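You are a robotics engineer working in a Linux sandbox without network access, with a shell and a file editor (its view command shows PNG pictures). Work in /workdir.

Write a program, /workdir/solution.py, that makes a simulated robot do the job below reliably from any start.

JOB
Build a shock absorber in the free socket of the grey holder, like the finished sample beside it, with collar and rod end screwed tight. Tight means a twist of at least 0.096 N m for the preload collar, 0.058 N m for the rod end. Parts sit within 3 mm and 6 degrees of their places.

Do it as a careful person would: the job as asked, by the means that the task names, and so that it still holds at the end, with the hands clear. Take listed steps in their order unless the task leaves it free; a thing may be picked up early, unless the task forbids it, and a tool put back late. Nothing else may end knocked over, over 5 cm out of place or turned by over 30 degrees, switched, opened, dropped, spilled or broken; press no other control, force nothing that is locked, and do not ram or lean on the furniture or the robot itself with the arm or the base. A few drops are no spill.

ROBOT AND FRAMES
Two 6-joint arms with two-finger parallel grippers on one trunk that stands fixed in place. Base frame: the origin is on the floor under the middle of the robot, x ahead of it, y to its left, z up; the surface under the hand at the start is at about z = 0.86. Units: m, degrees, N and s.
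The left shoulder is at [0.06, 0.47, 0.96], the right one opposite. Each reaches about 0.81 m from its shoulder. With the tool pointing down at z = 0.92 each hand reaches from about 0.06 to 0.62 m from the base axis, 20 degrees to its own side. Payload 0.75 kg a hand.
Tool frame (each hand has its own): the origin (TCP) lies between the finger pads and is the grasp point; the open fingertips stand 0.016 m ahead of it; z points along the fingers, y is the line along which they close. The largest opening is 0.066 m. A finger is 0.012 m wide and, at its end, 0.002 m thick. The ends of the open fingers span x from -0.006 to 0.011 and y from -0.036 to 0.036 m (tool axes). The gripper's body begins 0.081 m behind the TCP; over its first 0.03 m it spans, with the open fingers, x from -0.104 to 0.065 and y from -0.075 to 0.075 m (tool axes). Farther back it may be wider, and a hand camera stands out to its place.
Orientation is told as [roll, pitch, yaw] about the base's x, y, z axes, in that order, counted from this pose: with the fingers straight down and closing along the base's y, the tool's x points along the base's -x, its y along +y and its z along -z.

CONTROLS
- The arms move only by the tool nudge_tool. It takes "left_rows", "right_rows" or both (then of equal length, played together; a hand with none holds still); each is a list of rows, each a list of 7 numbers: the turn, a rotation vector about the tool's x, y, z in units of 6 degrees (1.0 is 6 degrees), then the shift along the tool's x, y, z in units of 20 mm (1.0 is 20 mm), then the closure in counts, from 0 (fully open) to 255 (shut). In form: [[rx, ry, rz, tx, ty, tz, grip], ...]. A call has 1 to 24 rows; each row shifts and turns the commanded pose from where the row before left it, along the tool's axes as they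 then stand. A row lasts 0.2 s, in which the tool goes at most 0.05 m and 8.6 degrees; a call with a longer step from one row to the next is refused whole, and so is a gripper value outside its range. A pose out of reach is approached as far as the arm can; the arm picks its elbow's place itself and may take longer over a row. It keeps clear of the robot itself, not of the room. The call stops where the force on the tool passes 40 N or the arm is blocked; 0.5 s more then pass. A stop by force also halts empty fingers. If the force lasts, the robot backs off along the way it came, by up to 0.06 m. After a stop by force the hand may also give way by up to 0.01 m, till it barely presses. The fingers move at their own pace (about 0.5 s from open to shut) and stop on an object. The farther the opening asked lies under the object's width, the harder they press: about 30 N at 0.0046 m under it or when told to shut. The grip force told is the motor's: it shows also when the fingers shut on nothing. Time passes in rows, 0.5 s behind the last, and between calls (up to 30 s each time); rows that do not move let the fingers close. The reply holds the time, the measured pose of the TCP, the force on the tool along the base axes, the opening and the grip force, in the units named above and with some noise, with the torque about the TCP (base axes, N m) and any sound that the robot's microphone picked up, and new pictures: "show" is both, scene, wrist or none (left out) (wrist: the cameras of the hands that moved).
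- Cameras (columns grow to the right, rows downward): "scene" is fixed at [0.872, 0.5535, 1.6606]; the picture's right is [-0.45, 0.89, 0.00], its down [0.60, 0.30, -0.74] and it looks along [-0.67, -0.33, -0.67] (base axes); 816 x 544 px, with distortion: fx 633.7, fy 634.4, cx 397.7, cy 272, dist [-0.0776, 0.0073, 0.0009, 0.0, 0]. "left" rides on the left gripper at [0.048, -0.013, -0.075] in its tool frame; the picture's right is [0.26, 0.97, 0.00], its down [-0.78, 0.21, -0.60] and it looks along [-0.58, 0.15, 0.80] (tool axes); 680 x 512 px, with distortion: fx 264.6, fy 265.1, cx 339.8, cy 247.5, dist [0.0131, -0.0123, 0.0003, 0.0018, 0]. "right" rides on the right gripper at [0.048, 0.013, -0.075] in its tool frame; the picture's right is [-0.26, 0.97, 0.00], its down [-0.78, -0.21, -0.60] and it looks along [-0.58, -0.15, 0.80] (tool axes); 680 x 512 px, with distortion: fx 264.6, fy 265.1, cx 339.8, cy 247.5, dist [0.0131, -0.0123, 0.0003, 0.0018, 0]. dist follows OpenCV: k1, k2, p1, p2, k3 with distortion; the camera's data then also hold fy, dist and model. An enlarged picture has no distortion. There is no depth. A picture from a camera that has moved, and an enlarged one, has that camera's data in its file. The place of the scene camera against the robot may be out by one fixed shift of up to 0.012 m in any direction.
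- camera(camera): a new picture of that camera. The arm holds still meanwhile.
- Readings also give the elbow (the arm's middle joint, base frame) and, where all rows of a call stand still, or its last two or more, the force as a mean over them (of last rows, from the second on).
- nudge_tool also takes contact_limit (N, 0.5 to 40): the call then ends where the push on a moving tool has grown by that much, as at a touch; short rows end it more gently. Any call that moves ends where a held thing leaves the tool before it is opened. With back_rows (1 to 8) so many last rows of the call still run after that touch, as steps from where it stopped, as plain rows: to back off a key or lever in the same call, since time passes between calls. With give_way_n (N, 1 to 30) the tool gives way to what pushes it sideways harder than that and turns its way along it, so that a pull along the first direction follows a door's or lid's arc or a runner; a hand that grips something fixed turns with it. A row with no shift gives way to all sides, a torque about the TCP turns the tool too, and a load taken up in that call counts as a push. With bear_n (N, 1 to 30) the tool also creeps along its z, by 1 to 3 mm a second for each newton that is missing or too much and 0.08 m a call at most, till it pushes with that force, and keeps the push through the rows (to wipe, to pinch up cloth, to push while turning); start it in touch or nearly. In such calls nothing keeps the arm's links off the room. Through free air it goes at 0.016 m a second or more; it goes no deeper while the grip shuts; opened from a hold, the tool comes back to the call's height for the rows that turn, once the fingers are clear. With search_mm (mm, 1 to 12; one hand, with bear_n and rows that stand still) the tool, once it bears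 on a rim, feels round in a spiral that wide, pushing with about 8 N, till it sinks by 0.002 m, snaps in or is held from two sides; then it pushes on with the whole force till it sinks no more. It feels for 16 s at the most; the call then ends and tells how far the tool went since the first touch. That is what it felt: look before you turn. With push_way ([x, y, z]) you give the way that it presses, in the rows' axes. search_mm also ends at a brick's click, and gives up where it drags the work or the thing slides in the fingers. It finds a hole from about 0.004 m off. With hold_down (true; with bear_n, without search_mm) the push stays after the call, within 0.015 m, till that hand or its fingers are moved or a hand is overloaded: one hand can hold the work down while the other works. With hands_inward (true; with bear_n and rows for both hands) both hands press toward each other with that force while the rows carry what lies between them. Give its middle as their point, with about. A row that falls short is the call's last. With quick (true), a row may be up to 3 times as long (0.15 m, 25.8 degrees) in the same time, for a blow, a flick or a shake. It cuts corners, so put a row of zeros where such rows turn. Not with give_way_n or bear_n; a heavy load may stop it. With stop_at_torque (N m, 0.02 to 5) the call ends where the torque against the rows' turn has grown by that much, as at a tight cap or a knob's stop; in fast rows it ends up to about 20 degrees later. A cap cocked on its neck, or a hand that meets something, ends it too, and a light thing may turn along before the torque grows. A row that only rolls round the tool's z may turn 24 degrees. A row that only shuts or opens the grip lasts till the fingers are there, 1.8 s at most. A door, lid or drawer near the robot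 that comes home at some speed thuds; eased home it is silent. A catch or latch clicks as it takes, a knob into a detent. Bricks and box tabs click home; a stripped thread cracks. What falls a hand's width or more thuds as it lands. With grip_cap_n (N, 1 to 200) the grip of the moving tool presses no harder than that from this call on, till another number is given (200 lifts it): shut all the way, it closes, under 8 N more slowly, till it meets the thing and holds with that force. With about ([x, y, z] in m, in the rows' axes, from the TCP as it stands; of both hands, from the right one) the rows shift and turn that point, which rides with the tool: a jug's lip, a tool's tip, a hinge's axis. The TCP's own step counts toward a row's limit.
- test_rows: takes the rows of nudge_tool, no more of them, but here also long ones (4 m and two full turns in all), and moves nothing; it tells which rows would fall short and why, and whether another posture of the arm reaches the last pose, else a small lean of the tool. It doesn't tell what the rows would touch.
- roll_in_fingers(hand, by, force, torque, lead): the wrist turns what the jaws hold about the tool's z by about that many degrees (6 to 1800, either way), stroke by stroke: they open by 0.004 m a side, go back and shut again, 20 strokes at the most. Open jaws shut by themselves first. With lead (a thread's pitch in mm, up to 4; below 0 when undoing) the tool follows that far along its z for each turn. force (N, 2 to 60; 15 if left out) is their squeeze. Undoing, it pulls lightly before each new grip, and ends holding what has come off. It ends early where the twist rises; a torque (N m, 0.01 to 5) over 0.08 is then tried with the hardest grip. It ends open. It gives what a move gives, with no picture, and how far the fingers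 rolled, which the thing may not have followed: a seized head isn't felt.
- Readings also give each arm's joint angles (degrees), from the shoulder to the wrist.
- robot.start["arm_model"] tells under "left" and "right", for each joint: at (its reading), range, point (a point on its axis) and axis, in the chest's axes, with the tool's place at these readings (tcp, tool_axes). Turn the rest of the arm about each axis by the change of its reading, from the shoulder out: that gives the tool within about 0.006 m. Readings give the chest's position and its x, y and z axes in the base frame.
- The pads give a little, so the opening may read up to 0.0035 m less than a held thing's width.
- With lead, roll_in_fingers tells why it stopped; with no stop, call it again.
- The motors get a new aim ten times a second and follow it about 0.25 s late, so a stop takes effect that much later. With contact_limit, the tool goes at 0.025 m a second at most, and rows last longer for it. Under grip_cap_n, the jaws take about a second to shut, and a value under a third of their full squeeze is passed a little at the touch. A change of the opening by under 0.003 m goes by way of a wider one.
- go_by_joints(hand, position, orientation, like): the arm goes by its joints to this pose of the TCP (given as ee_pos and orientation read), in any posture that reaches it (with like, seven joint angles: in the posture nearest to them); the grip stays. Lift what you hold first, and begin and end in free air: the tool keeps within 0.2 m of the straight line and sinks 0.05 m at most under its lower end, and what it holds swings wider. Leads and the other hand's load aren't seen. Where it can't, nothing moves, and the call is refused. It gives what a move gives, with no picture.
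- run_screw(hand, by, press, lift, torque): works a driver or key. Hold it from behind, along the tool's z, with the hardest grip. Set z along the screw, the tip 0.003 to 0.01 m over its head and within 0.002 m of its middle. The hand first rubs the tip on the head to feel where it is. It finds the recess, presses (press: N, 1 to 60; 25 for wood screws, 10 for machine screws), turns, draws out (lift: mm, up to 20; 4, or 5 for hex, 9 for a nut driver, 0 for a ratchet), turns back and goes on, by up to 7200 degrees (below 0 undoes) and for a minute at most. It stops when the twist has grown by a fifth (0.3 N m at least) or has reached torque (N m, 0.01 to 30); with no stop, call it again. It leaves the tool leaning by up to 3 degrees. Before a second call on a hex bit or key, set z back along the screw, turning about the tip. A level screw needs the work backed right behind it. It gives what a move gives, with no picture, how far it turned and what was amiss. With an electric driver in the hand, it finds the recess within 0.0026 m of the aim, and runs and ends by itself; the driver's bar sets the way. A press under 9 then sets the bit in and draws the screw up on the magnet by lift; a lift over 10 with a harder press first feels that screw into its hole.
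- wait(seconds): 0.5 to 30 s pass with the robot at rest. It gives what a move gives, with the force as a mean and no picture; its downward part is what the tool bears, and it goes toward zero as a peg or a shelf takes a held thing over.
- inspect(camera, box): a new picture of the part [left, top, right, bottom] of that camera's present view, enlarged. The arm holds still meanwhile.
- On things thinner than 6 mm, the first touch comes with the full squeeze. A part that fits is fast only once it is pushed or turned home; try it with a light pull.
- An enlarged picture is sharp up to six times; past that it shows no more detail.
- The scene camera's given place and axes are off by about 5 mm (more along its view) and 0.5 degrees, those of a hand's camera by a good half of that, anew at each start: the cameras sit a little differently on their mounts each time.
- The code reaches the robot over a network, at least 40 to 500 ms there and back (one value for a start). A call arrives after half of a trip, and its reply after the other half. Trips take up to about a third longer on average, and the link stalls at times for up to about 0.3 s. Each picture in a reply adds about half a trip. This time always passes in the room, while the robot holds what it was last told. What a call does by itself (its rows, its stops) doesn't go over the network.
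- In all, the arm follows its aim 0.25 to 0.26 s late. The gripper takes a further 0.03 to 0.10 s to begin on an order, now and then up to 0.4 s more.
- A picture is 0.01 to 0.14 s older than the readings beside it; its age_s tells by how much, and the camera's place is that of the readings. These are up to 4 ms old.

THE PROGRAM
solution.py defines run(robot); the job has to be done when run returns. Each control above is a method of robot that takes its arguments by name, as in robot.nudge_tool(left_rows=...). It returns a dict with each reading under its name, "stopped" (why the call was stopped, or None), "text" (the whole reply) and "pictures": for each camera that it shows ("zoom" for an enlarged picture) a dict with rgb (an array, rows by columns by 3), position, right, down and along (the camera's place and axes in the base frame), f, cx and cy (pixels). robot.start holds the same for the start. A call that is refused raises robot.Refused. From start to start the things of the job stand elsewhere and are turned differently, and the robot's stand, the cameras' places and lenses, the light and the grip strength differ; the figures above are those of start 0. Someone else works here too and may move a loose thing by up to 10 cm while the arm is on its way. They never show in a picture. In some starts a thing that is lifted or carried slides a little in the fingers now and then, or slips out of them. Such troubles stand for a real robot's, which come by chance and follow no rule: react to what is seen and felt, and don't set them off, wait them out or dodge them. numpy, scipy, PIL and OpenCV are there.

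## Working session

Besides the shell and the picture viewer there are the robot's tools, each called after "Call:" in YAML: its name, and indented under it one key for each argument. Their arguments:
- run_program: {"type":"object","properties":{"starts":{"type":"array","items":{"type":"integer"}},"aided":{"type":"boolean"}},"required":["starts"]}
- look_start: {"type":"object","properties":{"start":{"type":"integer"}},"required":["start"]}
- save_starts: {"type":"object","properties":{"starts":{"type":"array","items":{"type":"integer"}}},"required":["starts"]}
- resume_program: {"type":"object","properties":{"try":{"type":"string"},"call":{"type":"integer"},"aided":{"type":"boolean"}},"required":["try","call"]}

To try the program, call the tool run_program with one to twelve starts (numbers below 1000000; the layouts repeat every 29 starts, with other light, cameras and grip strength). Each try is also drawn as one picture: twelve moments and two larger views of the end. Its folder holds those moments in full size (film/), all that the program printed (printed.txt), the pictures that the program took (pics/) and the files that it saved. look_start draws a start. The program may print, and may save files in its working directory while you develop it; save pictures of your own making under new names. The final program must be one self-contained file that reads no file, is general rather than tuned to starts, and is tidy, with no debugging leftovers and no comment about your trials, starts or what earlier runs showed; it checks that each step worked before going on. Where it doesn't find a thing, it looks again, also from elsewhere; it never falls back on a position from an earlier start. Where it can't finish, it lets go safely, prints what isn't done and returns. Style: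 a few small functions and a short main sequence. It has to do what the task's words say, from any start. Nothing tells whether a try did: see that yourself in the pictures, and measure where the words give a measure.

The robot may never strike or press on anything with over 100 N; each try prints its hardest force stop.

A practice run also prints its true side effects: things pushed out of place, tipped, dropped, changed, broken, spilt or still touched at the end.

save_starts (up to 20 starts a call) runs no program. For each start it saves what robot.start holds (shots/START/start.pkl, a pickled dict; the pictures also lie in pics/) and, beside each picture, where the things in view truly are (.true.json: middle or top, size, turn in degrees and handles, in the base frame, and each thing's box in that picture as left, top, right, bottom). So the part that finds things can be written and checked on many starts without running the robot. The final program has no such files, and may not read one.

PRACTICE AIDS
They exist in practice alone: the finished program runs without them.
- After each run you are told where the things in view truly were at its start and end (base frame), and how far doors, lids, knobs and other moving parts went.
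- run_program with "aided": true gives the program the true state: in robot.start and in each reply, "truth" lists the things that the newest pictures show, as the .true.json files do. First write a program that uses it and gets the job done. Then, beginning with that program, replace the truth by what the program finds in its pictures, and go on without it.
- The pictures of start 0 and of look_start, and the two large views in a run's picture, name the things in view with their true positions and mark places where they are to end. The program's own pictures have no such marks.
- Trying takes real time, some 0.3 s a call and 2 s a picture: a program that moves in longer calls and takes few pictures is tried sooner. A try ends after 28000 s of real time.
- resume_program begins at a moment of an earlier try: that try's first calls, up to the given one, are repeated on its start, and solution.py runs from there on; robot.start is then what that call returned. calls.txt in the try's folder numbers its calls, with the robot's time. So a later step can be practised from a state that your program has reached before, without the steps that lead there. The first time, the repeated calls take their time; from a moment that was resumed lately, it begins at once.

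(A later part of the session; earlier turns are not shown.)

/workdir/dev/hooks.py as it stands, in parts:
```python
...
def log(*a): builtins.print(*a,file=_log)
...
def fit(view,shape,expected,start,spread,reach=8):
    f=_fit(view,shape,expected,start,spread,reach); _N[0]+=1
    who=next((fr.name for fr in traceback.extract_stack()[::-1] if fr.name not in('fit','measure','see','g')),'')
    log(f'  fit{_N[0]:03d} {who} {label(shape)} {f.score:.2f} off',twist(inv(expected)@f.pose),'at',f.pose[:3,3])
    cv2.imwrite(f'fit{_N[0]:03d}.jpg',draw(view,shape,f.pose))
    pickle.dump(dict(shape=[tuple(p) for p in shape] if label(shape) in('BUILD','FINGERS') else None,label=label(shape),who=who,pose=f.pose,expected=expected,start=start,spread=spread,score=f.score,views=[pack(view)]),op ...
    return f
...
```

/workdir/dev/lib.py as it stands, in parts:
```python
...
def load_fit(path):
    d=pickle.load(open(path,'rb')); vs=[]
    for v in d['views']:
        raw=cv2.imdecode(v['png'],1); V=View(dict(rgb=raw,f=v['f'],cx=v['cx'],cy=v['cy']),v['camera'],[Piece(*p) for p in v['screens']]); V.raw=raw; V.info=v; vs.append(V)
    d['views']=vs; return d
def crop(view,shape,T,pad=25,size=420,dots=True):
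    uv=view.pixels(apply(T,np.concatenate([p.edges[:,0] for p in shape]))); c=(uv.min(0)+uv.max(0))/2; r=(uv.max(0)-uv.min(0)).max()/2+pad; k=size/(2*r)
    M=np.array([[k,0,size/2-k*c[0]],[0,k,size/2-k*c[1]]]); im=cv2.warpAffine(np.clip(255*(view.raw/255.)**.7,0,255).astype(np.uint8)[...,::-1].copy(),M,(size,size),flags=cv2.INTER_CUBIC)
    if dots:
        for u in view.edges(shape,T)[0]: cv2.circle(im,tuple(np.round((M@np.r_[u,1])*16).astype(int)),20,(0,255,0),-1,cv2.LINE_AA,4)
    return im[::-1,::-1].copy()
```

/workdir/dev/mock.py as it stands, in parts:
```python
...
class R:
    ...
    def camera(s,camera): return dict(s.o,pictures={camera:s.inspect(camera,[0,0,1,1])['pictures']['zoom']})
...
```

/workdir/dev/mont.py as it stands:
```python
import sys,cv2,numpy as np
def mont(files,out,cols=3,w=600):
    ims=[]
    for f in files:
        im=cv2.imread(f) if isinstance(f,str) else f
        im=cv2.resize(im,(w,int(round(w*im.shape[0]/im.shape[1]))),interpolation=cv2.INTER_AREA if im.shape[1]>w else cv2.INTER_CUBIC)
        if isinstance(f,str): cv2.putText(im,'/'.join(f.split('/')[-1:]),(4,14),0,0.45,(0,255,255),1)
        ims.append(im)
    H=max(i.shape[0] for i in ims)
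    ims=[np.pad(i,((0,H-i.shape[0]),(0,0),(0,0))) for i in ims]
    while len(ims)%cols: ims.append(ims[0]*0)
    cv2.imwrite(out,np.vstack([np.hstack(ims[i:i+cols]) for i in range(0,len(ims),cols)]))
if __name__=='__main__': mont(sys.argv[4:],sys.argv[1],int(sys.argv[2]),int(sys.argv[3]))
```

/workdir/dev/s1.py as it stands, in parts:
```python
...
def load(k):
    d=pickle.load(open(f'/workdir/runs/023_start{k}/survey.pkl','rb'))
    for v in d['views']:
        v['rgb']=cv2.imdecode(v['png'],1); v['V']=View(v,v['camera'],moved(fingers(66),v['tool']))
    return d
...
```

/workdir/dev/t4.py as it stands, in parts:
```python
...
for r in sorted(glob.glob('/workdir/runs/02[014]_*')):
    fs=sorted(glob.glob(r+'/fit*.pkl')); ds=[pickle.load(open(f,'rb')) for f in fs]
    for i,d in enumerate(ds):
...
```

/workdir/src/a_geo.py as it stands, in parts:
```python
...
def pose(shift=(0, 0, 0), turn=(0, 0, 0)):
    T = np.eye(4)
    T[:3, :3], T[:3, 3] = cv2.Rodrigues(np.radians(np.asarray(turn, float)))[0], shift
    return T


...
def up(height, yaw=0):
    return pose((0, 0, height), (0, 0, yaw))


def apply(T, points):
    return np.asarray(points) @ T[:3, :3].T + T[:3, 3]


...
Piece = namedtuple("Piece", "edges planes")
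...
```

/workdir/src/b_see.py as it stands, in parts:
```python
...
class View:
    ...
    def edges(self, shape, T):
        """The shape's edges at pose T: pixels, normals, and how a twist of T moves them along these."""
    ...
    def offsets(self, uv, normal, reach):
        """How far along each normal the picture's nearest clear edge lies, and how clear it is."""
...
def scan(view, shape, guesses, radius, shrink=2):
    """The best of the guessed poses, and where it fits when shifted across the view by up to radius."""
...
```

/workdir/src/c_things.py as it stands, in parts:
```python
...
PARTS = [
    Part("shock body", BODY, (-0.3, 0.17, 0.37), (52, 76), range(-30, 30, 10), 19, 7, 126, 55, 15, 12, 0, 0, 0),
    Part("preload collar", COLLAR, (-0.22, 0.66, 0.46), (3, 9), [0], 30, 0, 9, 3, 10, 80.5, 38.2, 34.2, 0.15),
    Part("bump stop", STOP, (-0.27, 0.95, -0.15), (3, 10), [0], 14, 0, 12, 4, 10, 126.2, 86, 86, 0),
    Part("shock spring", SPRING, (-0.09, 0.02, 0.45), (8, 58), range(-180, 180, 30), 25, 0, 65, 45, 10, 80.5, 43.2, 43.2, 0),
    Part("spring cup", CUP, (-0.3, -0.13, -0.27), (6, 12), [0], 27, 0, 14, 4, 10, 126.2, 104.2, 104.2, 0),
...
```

View /workdir/view/a.png

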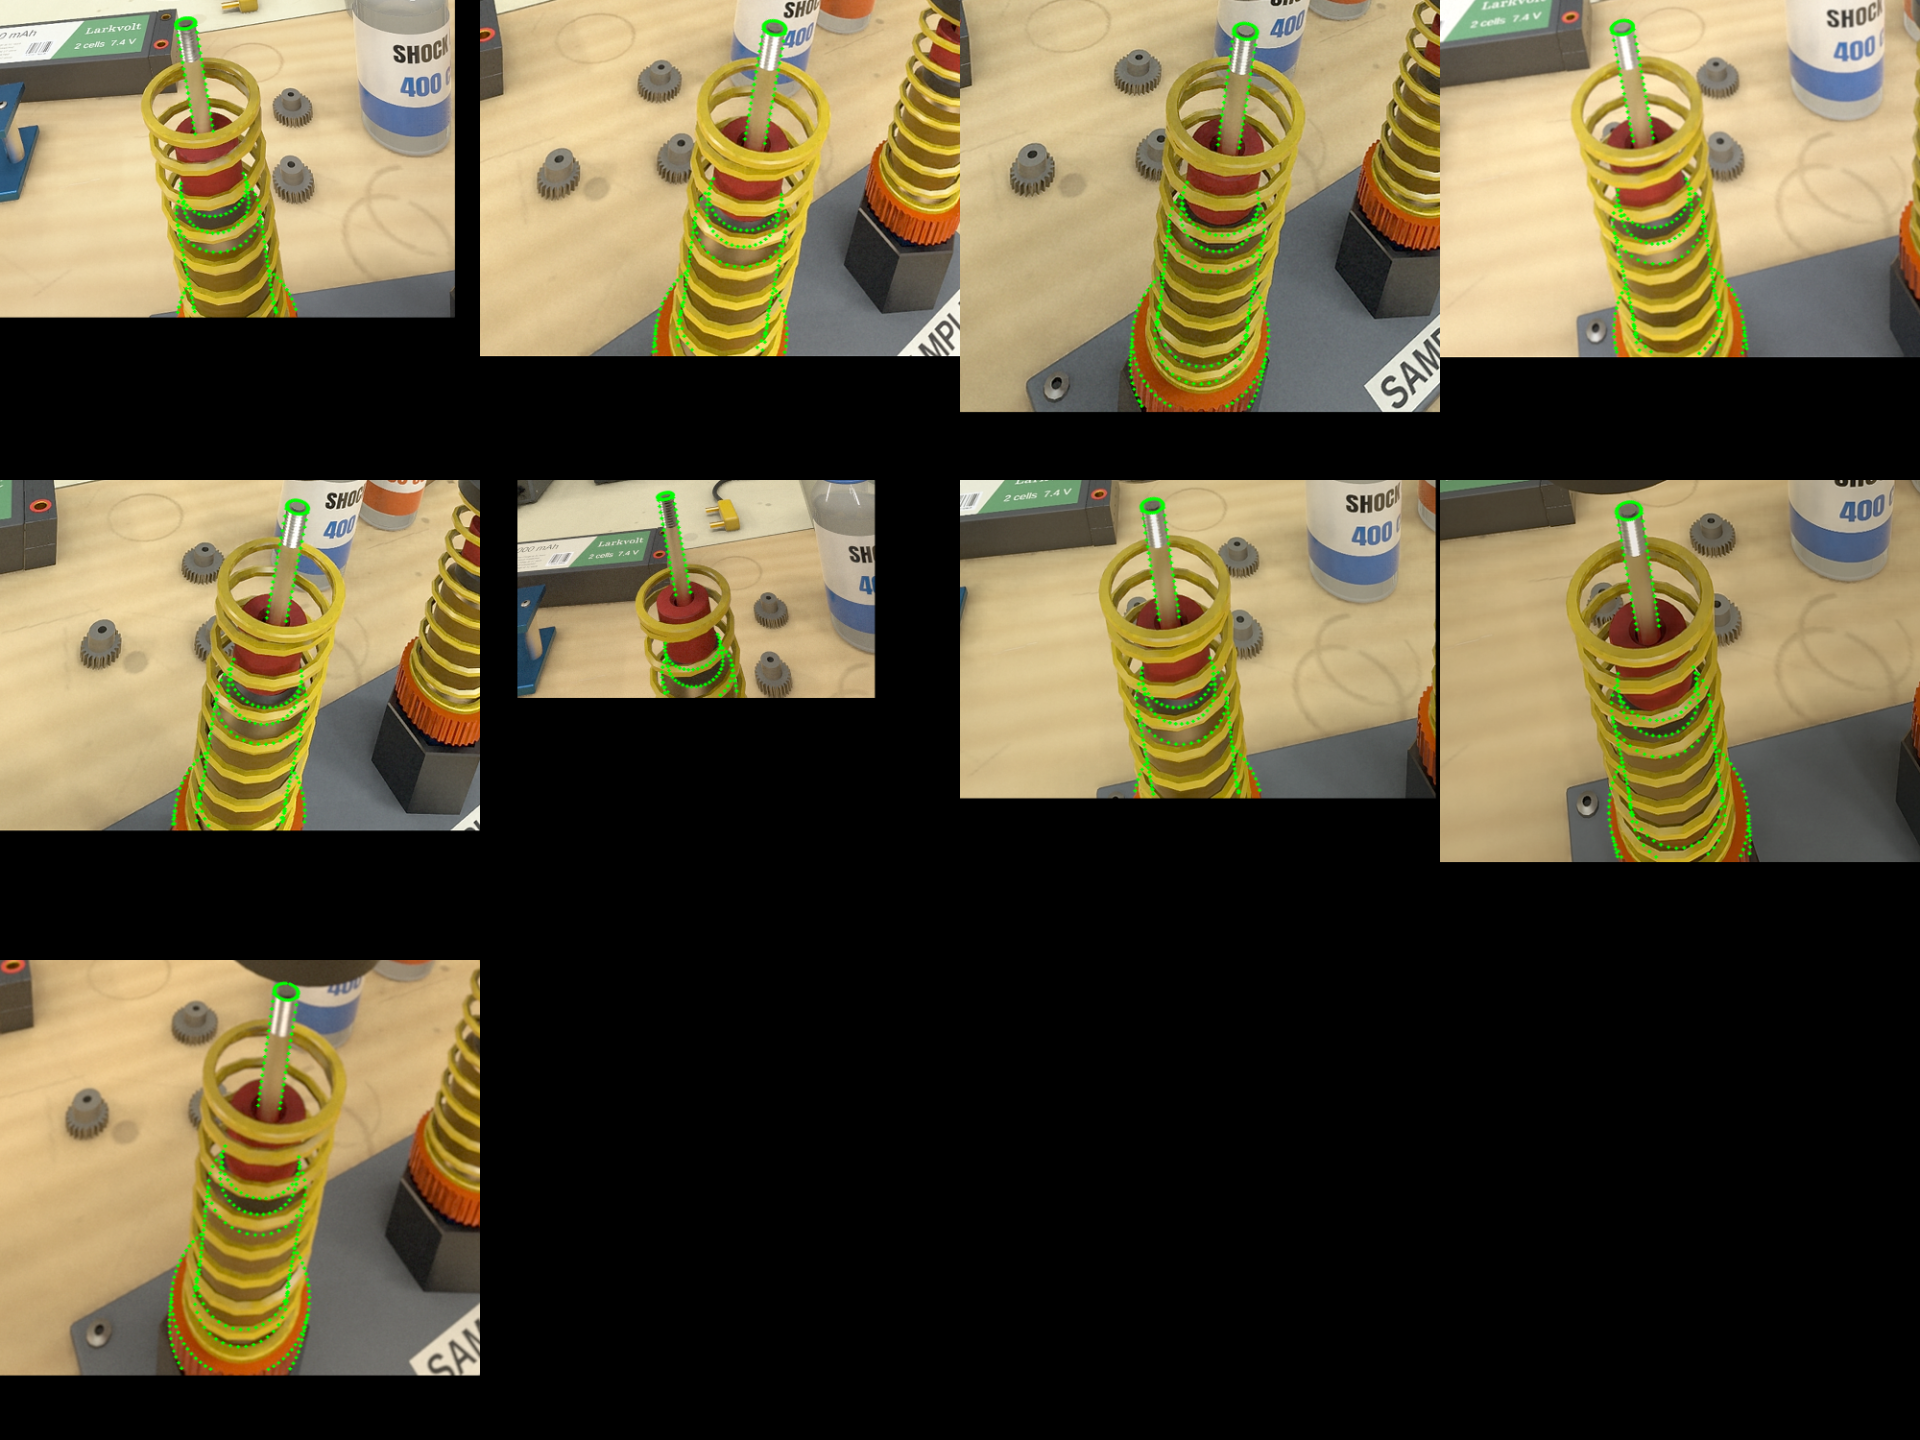

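```bash
cd /workdir && cat > dev/sc.py <<'E'
import sys,re,glob,collections,numpy as np
S=collections.defaultdict(list)
for pat in sys.argv[1:]:
    for f in sorted(glob.glob(f'/workdir/runs/{pat}/log.txt')):
        for l in open(f):
            m=re.match(r'\s+fit(\d+) (\S+) (\S+) ([\d.]+)',l)
            if m: S[m[2],m[3]].append((float(m[4]),f.split('/')[-2].split('start')[1]+':'+m[1]))
for k in sorted(S):
    v=sorted(S[k]); print(k[0].ljust(11),k[1].ljust(8),len(v),'med %.2f'%v[len(v)//2][0],'low',' '.join(f'{a:.2f}@{b}' for a,b in v[:5]))
E
python3 dev/sc.py '024_*'; grep -E "^(turn|torque|plan_strokes|seated (rod|pre)|==)" runs/024_start109/log.txt | cut -c1-120 | awk '/STUCK|torque|plan_|==/ || /seated/' | tail -60
```

```text
check       BODY     8 med 0.78 low 0.66@89:027 0.67@89:031 0.71@89:029 0.75@89:026 0.78@109:033
check       COLLAR   12 med 0.53 low 0.36@89:037 0.36@89:039 0.38@89:042 0.39@89:040 0.43@89:043
check       CUP      8 med 0.68 low 0.64@89:100 0.66@89:104 0.67@109:115 0.67@89:102 0.68@89:099
check       ROD_END  18 med 0.60 low 0.37@89:114 0.41@89:123 0.47@89:115 0.48@89:117 0.51@89:116
check       SPRING   12 med 0.59 low 0.50@89:082 0.51@89:093 0.56@89:083 0.57@89:094 0.58@109:107
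check       STOP     8 med 0.94 low 0.69@89:077 0.78@89:075 0.81@89:073 0.84@89:072 0.94@109:095
find        BODY     4 med 0.74 low 0.63@89:025 0.67@89:024 0.74@109:027 0.76@109:026
find        COLLAR   8 med 0.50 low 0.08@109:035 0.10@109:036 0.42@89:035 0.48@89:036 0.50@89:033
find        CUP      4 med 0.65 low 0.54@89:097 0.59@89:098 0.65@109:111 0.70@109:110
find        ROD_END  6 med 0.72 low 0.24@89:131 0.26@89:132 0.71@89:108 0.72@109:121 0.74@109:122
find        SPRING   6 med 0.65 low 0.61@89:086 0.62@89:085 0.64@89:081 0.65@89:080 0.69@109:101
find        STOP     4 med 0.90 low 0.75@89:070 0.78@89:071 0.90@109:090 0.91@109:091
find_axis   BUILD    66 med 0.70 low 0.38@109:144 0.38@109:147 0.38@89:091 0.39@109:150 0.40@109:116
find_axis   HOLDER   2 med 0.69 low 0.64@109:032 0.69@89:030
find_mount  FINGERS  4 med 0.59 low 0.54@109:011 0.59@89:001 0.59@89:009 0.60@109:001
seated      BODY     2 med 0.70 low 0.57@89:032 0.70@109:034
seated      COLLAR   30 med 0.62 low 0.54@89:048 0.54@89:051 0.54@89:057 0.55@89:067 0.56@89:055
seated      CUP      2 med 0.74 low 0.58@89:106 0.74@109:120
seated      ROD_END  12 med 0.78 low 0.68@109:130 0.68@109:154 0.72@109:149 0.75@109:141 0.75@109:143
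seated      SPRING   2 med 0.74 low 0.59@89:096 0.74@109:109
seated      STOP     2 med 0.90 low 0.77@89:079 0.90@109:099
sight       HOLDER   52 med 0.66 low 0.20@89:002 0.23@109:002 0.23@109:004 0.26@89:010 0.28@109:012
survey      BODY     2 med 0.77 low 0.75@89:018 0.77@109:020
survey      COLLAR   3 med 0.77 low 0.68@109:021 0.77@89:019 0.83@109:038
survey      CUP      3 med 0.77 low 0.62@89:022 0.77@109:024 0.78@109:041
survey      ROD_END  12 med 0.37 low 0.00@89:135 0.00@89:136 0.16@89:138 0.20@89:129 0.24@89:140
survey      SPRING   3 med 0.69 low 0.58@109:023 0.69@109:040 0.69@89:021
survey      STOP     3 med 0.81 low 0.79@89:020 0.81@109:039 0.82@109:022
== saved before_body at call 44 real 125 cpu 9
== saved before_collar at call 90 real 215 cpu 14
seated preload collar [-0.2  0.1 38.6 -0.2 -0.3 -2.6]
plan_strokes right (30, np.int64(-15), np.int64(-50))
seated preload collar [-0.   0.1 38.2  0.1  0.2 -1.7]
seated preload collar [ 0.1 -0.1 38.1  0.1 -0.1  0.2]
seated preload collar [ 0.  -0.  37.8 -0.  -0.  -0.2]
seated preload collar [ 0.   0.1 37.5  0.2  0.  -1.3]
seated preload collar [-0.   0.1 37.4 -0.   0.   2.4]
seated preload collar [-0.   0.1 36.9  0.1  0.1 -2.4]
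seated preload collar [-0.   0.1 36.7  0.1  0.   2.6]
seated preload collar [ 0.1  0.1 36.4  0.3 -0.  -0.4]
seated preload collar [ 0.  -0.  36.1  0.1  0.1 -1.9]
seated preload collar [ 0.   0.1 35.8  0.2 -0.   1.3]
seated preload collar [ 0.  -0.  35.5  0.2  0.   0.1]
seated preload collar [ 0.   0.1 35.3  0.2  0.1  1.9]
seated preload collar [-0.   0.1 34.9  0.4  0.2 -1.9]
seated preload collar [ 0.1  0.1 34.7  0.3  0.2  1.2]
seated preload collar [ 0.1  0.1 34.4  0.4  0.1 -0.8]
torque mean 0.22 open 28.5 grip 30.4
turn -15>-50 STUCK tq [-0.04, 0.09, 0.29] idle 0.01 off [-0.1  0.5  5. ]
seated preload collar [-0.   0.2 34.4  0.3 -0.   2. ]
torque mean 0.22 open 28.5 grip 30.9
turn -15>-50 STUCK tq [0.09, 0.29, 0.19] idle 0.01 off [0.1 0.3 3.5]
seated preload collar [ 0.1  0.1 34.3  0.2  0.1 -2.6]
torque mean 0.20 open 28.5 grip 31.0
turn -15>-50 STUCK tq [0.29, 0.19, 0.24] idle 0.01 off [ 0.1 -1.5  3.6]
seated preload collar [ 0.   0.2 34.4  0.3  0.  -0.2]
== saved before_stop at call 387 real 937 cpu 28
== saved before_spring at call 419 real 1008 cpu 31
== saved before_cup at call 460 real 1112 cpu 35
== saved before_end at call 495 real 1210 cpu 38
seated rod end [ -2.    0.3 123.8   0.1  -0.   81.4]
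plan_strokes right (35, np.int64(90), np.int64(-15))
seated rod end [ -1.5   0.6 123.4   0.1   0.1  81.9]
seated rod end [ -1.5   0.2 122.5   0.4  -1.1 -12.4]
seated rod end [ -1.9   0.3 122.3  -0.1  -0.4  76.4]
torque mean 0.07 open 12.1 grip 31.0
seated rod end [ -1.3   0.2 121.5   0.4  -0.9 -10.9]
torque mean 0.00 open 4.7 grip 30.8
seated rod end [ -1.7   0.2 121.2  -0.3  -0.5  77.4]
seated rod end [ -1.3   0.1 120.4   0.4  -1.2 -11.4]
seated rod end [ -2.1   0.5 120.3  -0.9  -0.7  77.2]
torque mean 0.11 open 12.1 grip 30.8
turn 75>15 STUCK tq [-0.02, -0.01, 0.11] idle -0.01 off [-0.4  1.2 -0.4]
seated rod end [ -1.5   0.6 119.2  -0.2  -1.6  20.3]
torque mean 0.12 open 5.9 grip 30.7
turn 75>-15 STUCK tq [-0.07, -0.06, 0.07] idle -0.01 off [1.6 1.2 1.1]
seated rod end [ -1.7   0.3 119.6  -0.4  -0.6  79.1]
torque mean 0.07 open 12.1 grip 30.9
seated rod end [ -0.9   0.1 119.    0.3  -1.4  -9.4]
torque mean 0.06 open 6.2 grip 31.5
torque mean 0.05 open 12.4 grip 30.9
torque mean 0.15 open 12.1 grip 30.9
turn 75>15 STUCK tq [0.07, 0.09, 0.14] idle -0.01 off [ 0.   0.3 -0.5]
seated rod end [ -1.    0.5 119.    0.1  -1.   24.1]
== end real 2219 cpu 52
```

```bash
cd /workdir && cat > dev/show.py <<'E'
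from lib import *
ims=[]
for a in sys.argv[1:]:
    r,ns=a.split(':')
    for n in ns.split(','):
        d=load_fit(glob.glob(f'/workdir/runs/*start{r}/fit{int(n):03d}.pkl')[-1] if '_' not in r else f'/workdir/runs/{r}/fit{int(n):03d}.pkl'); sh=[Piece(*p) for p in d['shape']] if d['shape'] else globals()[d['label']]
        im=crop(d['views'][0],sh,d['pose'],pad=60); cv2.putText(im,f"{r}:{n} {d['who']} {d['score']:.2f}",(5,20),0,0.6,(0,0,255),2); ims.append(im)
mont(ims,'/workdir/view/a.png',min(4,len(ims)),420)
E
cd dev && python3 show.py 89:33,35,36,37,39,40,42,43; grep -E "fit03[3-9]|fit04[0-4]" ../runs/024_start89/log.txt
```

```text
  fit033 find COLLAR 0.50 off [-0.9 -0.7  1.   0.  -0.  -0.7] at [-108.4 -128.2    1. ]
  fit034 find COLLAR 0.59 off [-0.6 -1.1  0.6  0.1  0.  -0.1] at [-108.1 -128.6    0.6]
  fit035 find COLLAR 0.42 off [-0.5  0.4  1.  -0.1 -0.   0.6] at [-108.6 -128.2    1.5]
  fit036 find COLLAR 0.48 off [-0.3  0.2  0.8  0.1  0.   0.6] at [-108.4 -128.4    1.4]
  fit037 check COLLAR 0.36 off [ 0.4  0.2  0.1  0.  -0.1 -2.2] at [-108.7 -128.6   36.2]
  fit038 check COLLAR 0.50 off [ 0.9 -0.4  0.1 -0.1  0.5  0.1] at [-108.3 -129.2   36.1]
  fit039 check COLLAR 0.36 off [-0.7  1.1 -0.   0.3 -0.7 -2.9] at [-48.2  35.8 151.8]
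  fit040 check COLLAR 0.39 off [-0.4  0.8 -0.3  0.4 -0.5  0.3] at [-47.7  35.6 151.5]
  fit041 sight HOLDER 0.67 off [-0.6  0.7  0.1 -0.2 -0.2  0.1] at [-0.6  0.7  0.1]
  fit042 check COLLAR 0.38 off [-0.1 -0.5 -0.1 -0.   0.1  0.5] at [  0.3  -0.7 134.8]
  fit043 check COLLAR 0.43 off [ 0.4 -1.  -0.5 -0.4  0.4  1.3] at [  0.9  -1.  134.3]
  fit044 find_axis BUILD 0.72 off [ 0.   0.4  1.2  0.1 -0.1 -0.6] at [0.  0.4 1.2]
```

View /workdir/view/a.png

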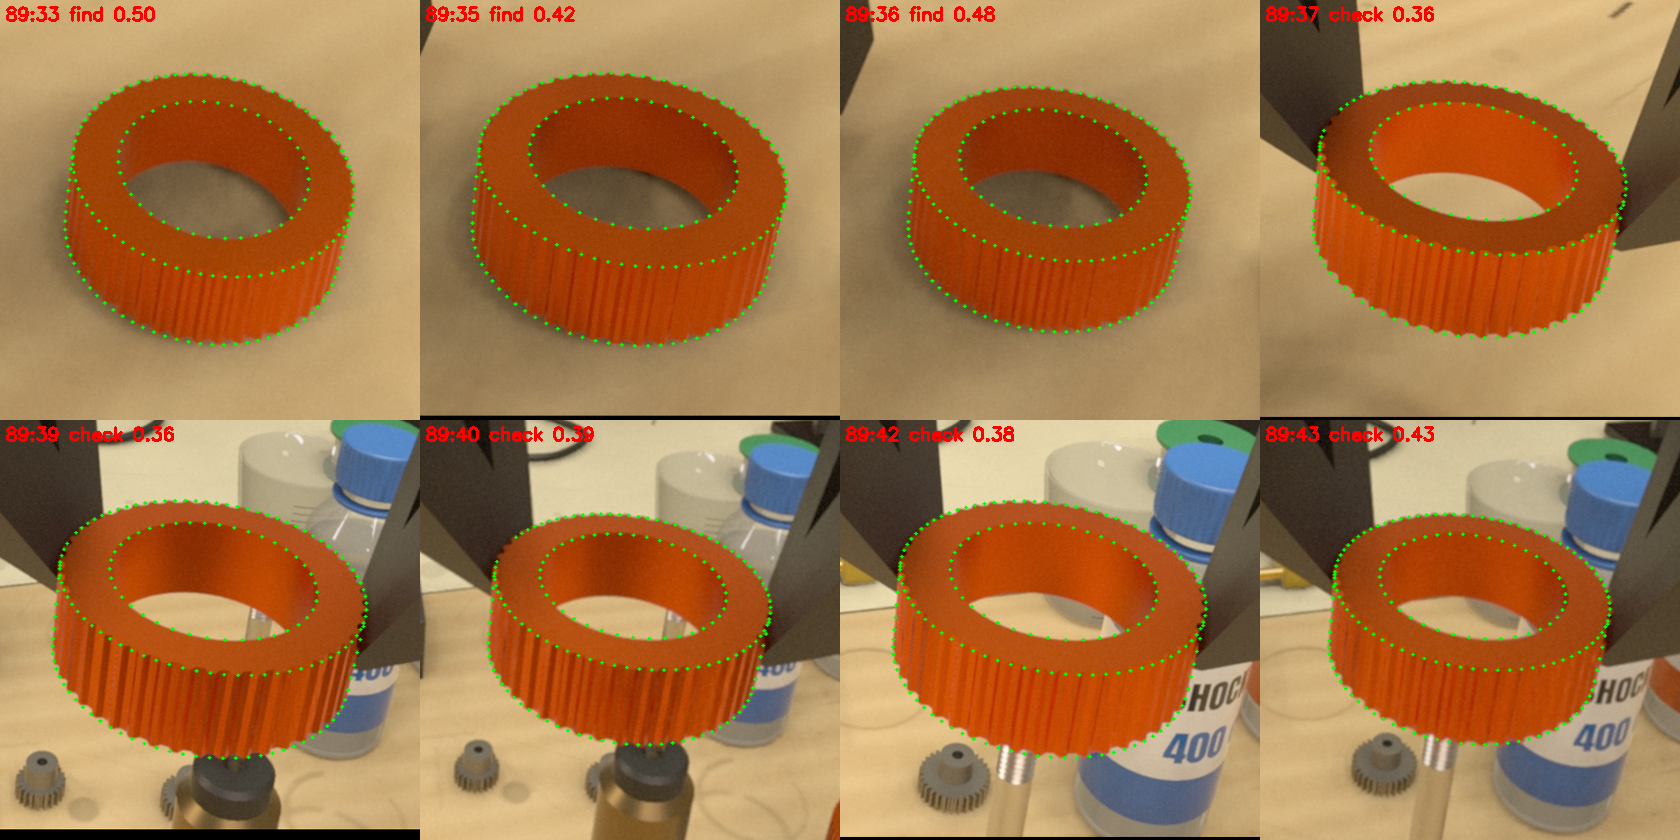

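```bash
cd /workdir && cat > dev/t5.py <<'E'
from lib import *
import os,collections
def scores(view,shape,T):
    uv,normal,pull=view.edges(shape,T)
    if len(uv)<12: return np.zeros(4)
    off,clear=view.offsets(uv,normal,1.5); px=norm(pull[:,:3],axis=1)
    off2,clear2=view.offsets(uv,normal,2)
    return np.array([np.mean(np.minimum(2*clear,1)*(abs(off)<0.8)),np.mean(np.minimum(2*clear,1)*(abs(off)<np.maximum(.8,.16*px))),np.mean(np.minimum(2*clear,1)*(abs(off)<.5+.12*px)),np.mean(np.minimum(3*clear,1)*(abs(off)<.5+.12*px))])
P={n:p for n,p in zip(('BODY','COLLAR','STOP','SPRING','CUP','ROD_END'),PARTS)}
R=collections.defaultdict(list); W=collections.defaultdict(list); rng=np.random.default_rng(0)
for r in sorted(glob.glob('/workdir/runs/02[14]_*')):
    for f in sorted(glob.glob(r+'/fit*.pkl')):
        d=pickle.load(open(f,'rb'))
        if d['label'] in P and len(d['views'])==1 and d['score']>.3:
            d=load_fit(f); v=d['views'][0]; p=P[d['label']]
            if norm(d['pose'][:3,3]-v.camera[:3,3])>200: continue
            R[d['label']].append(scores(v,p.shape,d['pose']))
            if abs(d['pose'][2,3])<3 or rng.random()<.1:
                T=pose(apply(up(0,rng.uniform(0,360)),[p.width+8,0,0]))@d['pose']
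                g=fit(v,p.shape,*scan(v,p.shape,[T@up(0,y) for y in p.yaws],6),[5,5,1.5,.3,.3,10])
                W[d['label']].append(scores(v,p.shape,g.pose))
for k in P:
    a,b=np.array(R[k]),np.array(W[k]); print(k,len(a),'right min',a.min(0),'5%',np.percentile(a,5,axis=0),'wrong',len(b),'max',b.max(0),'90%',np.percentile(b,90,axis=0))
E
cd dev && time python3 t5.py
```

```text
BODY 85 right min [0.42 0.42 0.45 0.47] 5% [0.63 0.63 0.66 0.66] wrong 50 max [0.44 0.44 0.44 0.46] 90% [0.36 0.36 0.38 0.41]
COLLAR 258 right min [0.33 0.55 0.56 0.58] 5% [0.45 0.7  0.71 0.73] wrong 50 max [0.77 0.95 0.95 0.96] 90% [0.27 0.36 0.4  0.42]
STOP 56 right min [0.73 0.78 0.78 0.79] 5% [0.76 0.84 0.85 0.87] wrong 25 max [0.32 0.55 0.57 0.57] 90% [0.25 0.4  0.42 0.43]
SPRING 63 right min [0.32 0.36 0.44 0.46] 5% [0.4  0.43 0.54 0.56] wrong 24 max [0.25 0.34 0.36 0.4 ] 90% [0.22 0.27 0.3  0.32]
CUP 49 right min [0.55 0.64 0.66 0.71] 5% [0.61 0.72 0.73 0.78] wrong 16 max [0.47 0.72 0.78 0.81] 90% [0.25 0.43 0.43 0.44]
ROD_END 155 right min [0.37 0.49 0.5  0.52] 5% [0.49 0.58 0.59 0.61] wrong 29 max [0.38 0.6  0.62 0.63] 90% [0.34 0.48 0.5  0.53]
real	0m22.824s
user	0m21.458s
sys	0m0.969s
```

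```bash
cd /workdir && ls runs/023_start60 | head; head -20 runs/023_start60/printed.txt | cut -c1-200; grep -h -E "shape8|FINGERS" runs/02[01]*/printed.txt runs/02[01]*/log.txt 2>/dev/null | cut -c1-120 | head -40
```

```text
calls.txt
film
film.png
pics
printed.txt
solution.py
survey.pkl
  fit001 shape8 score 0.67 off [-0.68  0.11  0.06 -0.24 -0.03  0.18] sd [0.05 0.06 0.15 0.13 0.17 0.14]
  fit007 shape8 score 0.62 off [ 1.41 -0.79 -2.77  0.24  0.   -0.12] sd [0.06 0.06 0.14 0.14 0.17 0.14]
  fit001 shape8 score 0.64 off [-4.99  0.36  2.31 -0.08  0.03  0.02] sd [0.07 0.06 0.21 0.13 0.17 0.15]
  fit007 shape8 score 0.68 off [-1.92  0.16 -1.33  0.15 -0.01 -0.04] sd [0.06 0.06 0.14 0.13 0.17 0.14]
  fit001 shape8 score 0.47 off [-0.47  2.99  5.99 -0.05 -0.01  0.01] sd [0.07 0.07 0.24 0.16 0.18 0.17]
  fit007 shape8 score 0.62 off [-1.97 -1.53 -5.1   0.25  0.01 -0.09] sd [0.06 0.06 0.14 0.13 0.17 0.15]
  fit001 shape8 score 0.66 off [-4.62  2.78  2.25 -0.23 -0.01  0.09] sd [0.07 0.06 0.21 0.13 0.17 0.16]
  fit007 shape8 score 0.61 off [ 0.16  0.16 -7.44  0.32 -0.02 -0.21] sd [0.05 0.06 0.14 0.13 0.17 0.14]
  fit001 shape8 score 0.65 off [-4.6   0.17 -1.5  -0.11  0.01  0.06] sd [0.06 0.06 0.15 0.13 0.17 0.15]
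  fit007 shape8 score 0.67 off [-0.52 -0.49 -4.27  0.07  0.03  0.04] sd [0.06 0.06 0.15 0.13 0.17 0.15]
  fit001 shape8 score 0.67 off [-4.74  2.77  6.34 -0.21 -0.01  0.13] sd [0.07 0.06 0.17 0.14 0.18 0.15]
  fit007 shape8 score 0.66 off [ 1.15 -2.61  0.94  0.03  0.02  0.03] sd [0.06 0.06 0.18 0.13 0.16 0.14]
  fit001 shape8 score 0.64 off [ 0.28 -1.4  -2.57 -0.08  0.02  0.04] sd [0.06 0.06 0.16 0.13 0.17 0.14]
  fit007 shape8 score 0.60 off [-1.34  1.56  0.99  0.09 -0.   -0.01] sd [0.06 0.07 0.19 0.13 0.18 0.15]
  fit001 shape8 score 0.63 off [-1.59  0.55  0.49 -0.    0.03 -0.  ] sd [0.06 0.06 0.18 0.13 0.17 0.15]
  fit007 shape8 score 0.62 off [ 1.34  1.38  6.25  0.21 -0.03 -0.14] sd [0.06 0.07 0.21 0.14 0.17 0.15]
  fit001 shape8 score 0.63 off [-0.58 -5.5  -1.16  0.09 -0.01 -0.09] sd [0.05 0.06 0.14 0.13 0.17 0.14]
  fit007 shape8 score 0.64 off [-2.46 -0.81  2.85  0.23  0.   -0.1 ] sd [0.07 0.06 0.21 0.14 0.18 0.16]
  fit001 shape8 score 0.71 off [-3.32  1.05  2.05 -0.12 -0.02  0.  ] sd [0.06 0.06 0.19 0.13 0.17 0.16]
  fit007 shape8 score 0.71 off [-3.04 -2.06  0.78  0.17 -0.02 -0.05] sd [0.06 0.06 0.15 0.13 0.17 0.15]
  fit001 shape8 score 0.56 off [-3.71  2.76  4.06 -0.2   0.03  0.09] sd [0.07 0.07 0.21 0.15 0.17 0.17]
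  fit007 shape8 score 0.67 off [-2.54  0.02 -0.41  0.14  0.02 -0.05] sd [0.06 0.06 0.15 0.13 0.17 0.15]
  fit001 shape8 score 0.50 off [-5.84  4.67  3.83 -0.22  0.05  0.12] sd [0.07 0.07 0.23 0.15 0.18 0.17]
  fit007 shape8 score 0.66 off [-0.84 -1.12  2.28  0.21  0.01 -0.12] sd [0.06 0.07 0.2  0.14 0.18 0.15]
  fit001 shape8 score 0.59 off [ 2.72  0.55 -6.    0.02 -0.   -0.06] sd [0.06 0.07 0.18 0.13 0.17 0.15]
  fit007 shape8 score 0.63 off [ 0.65  2.16 -4.49  0.03  0.03 -0.03] sd [0.05 0.06 0.13 0.13 0.17 0.14]
```

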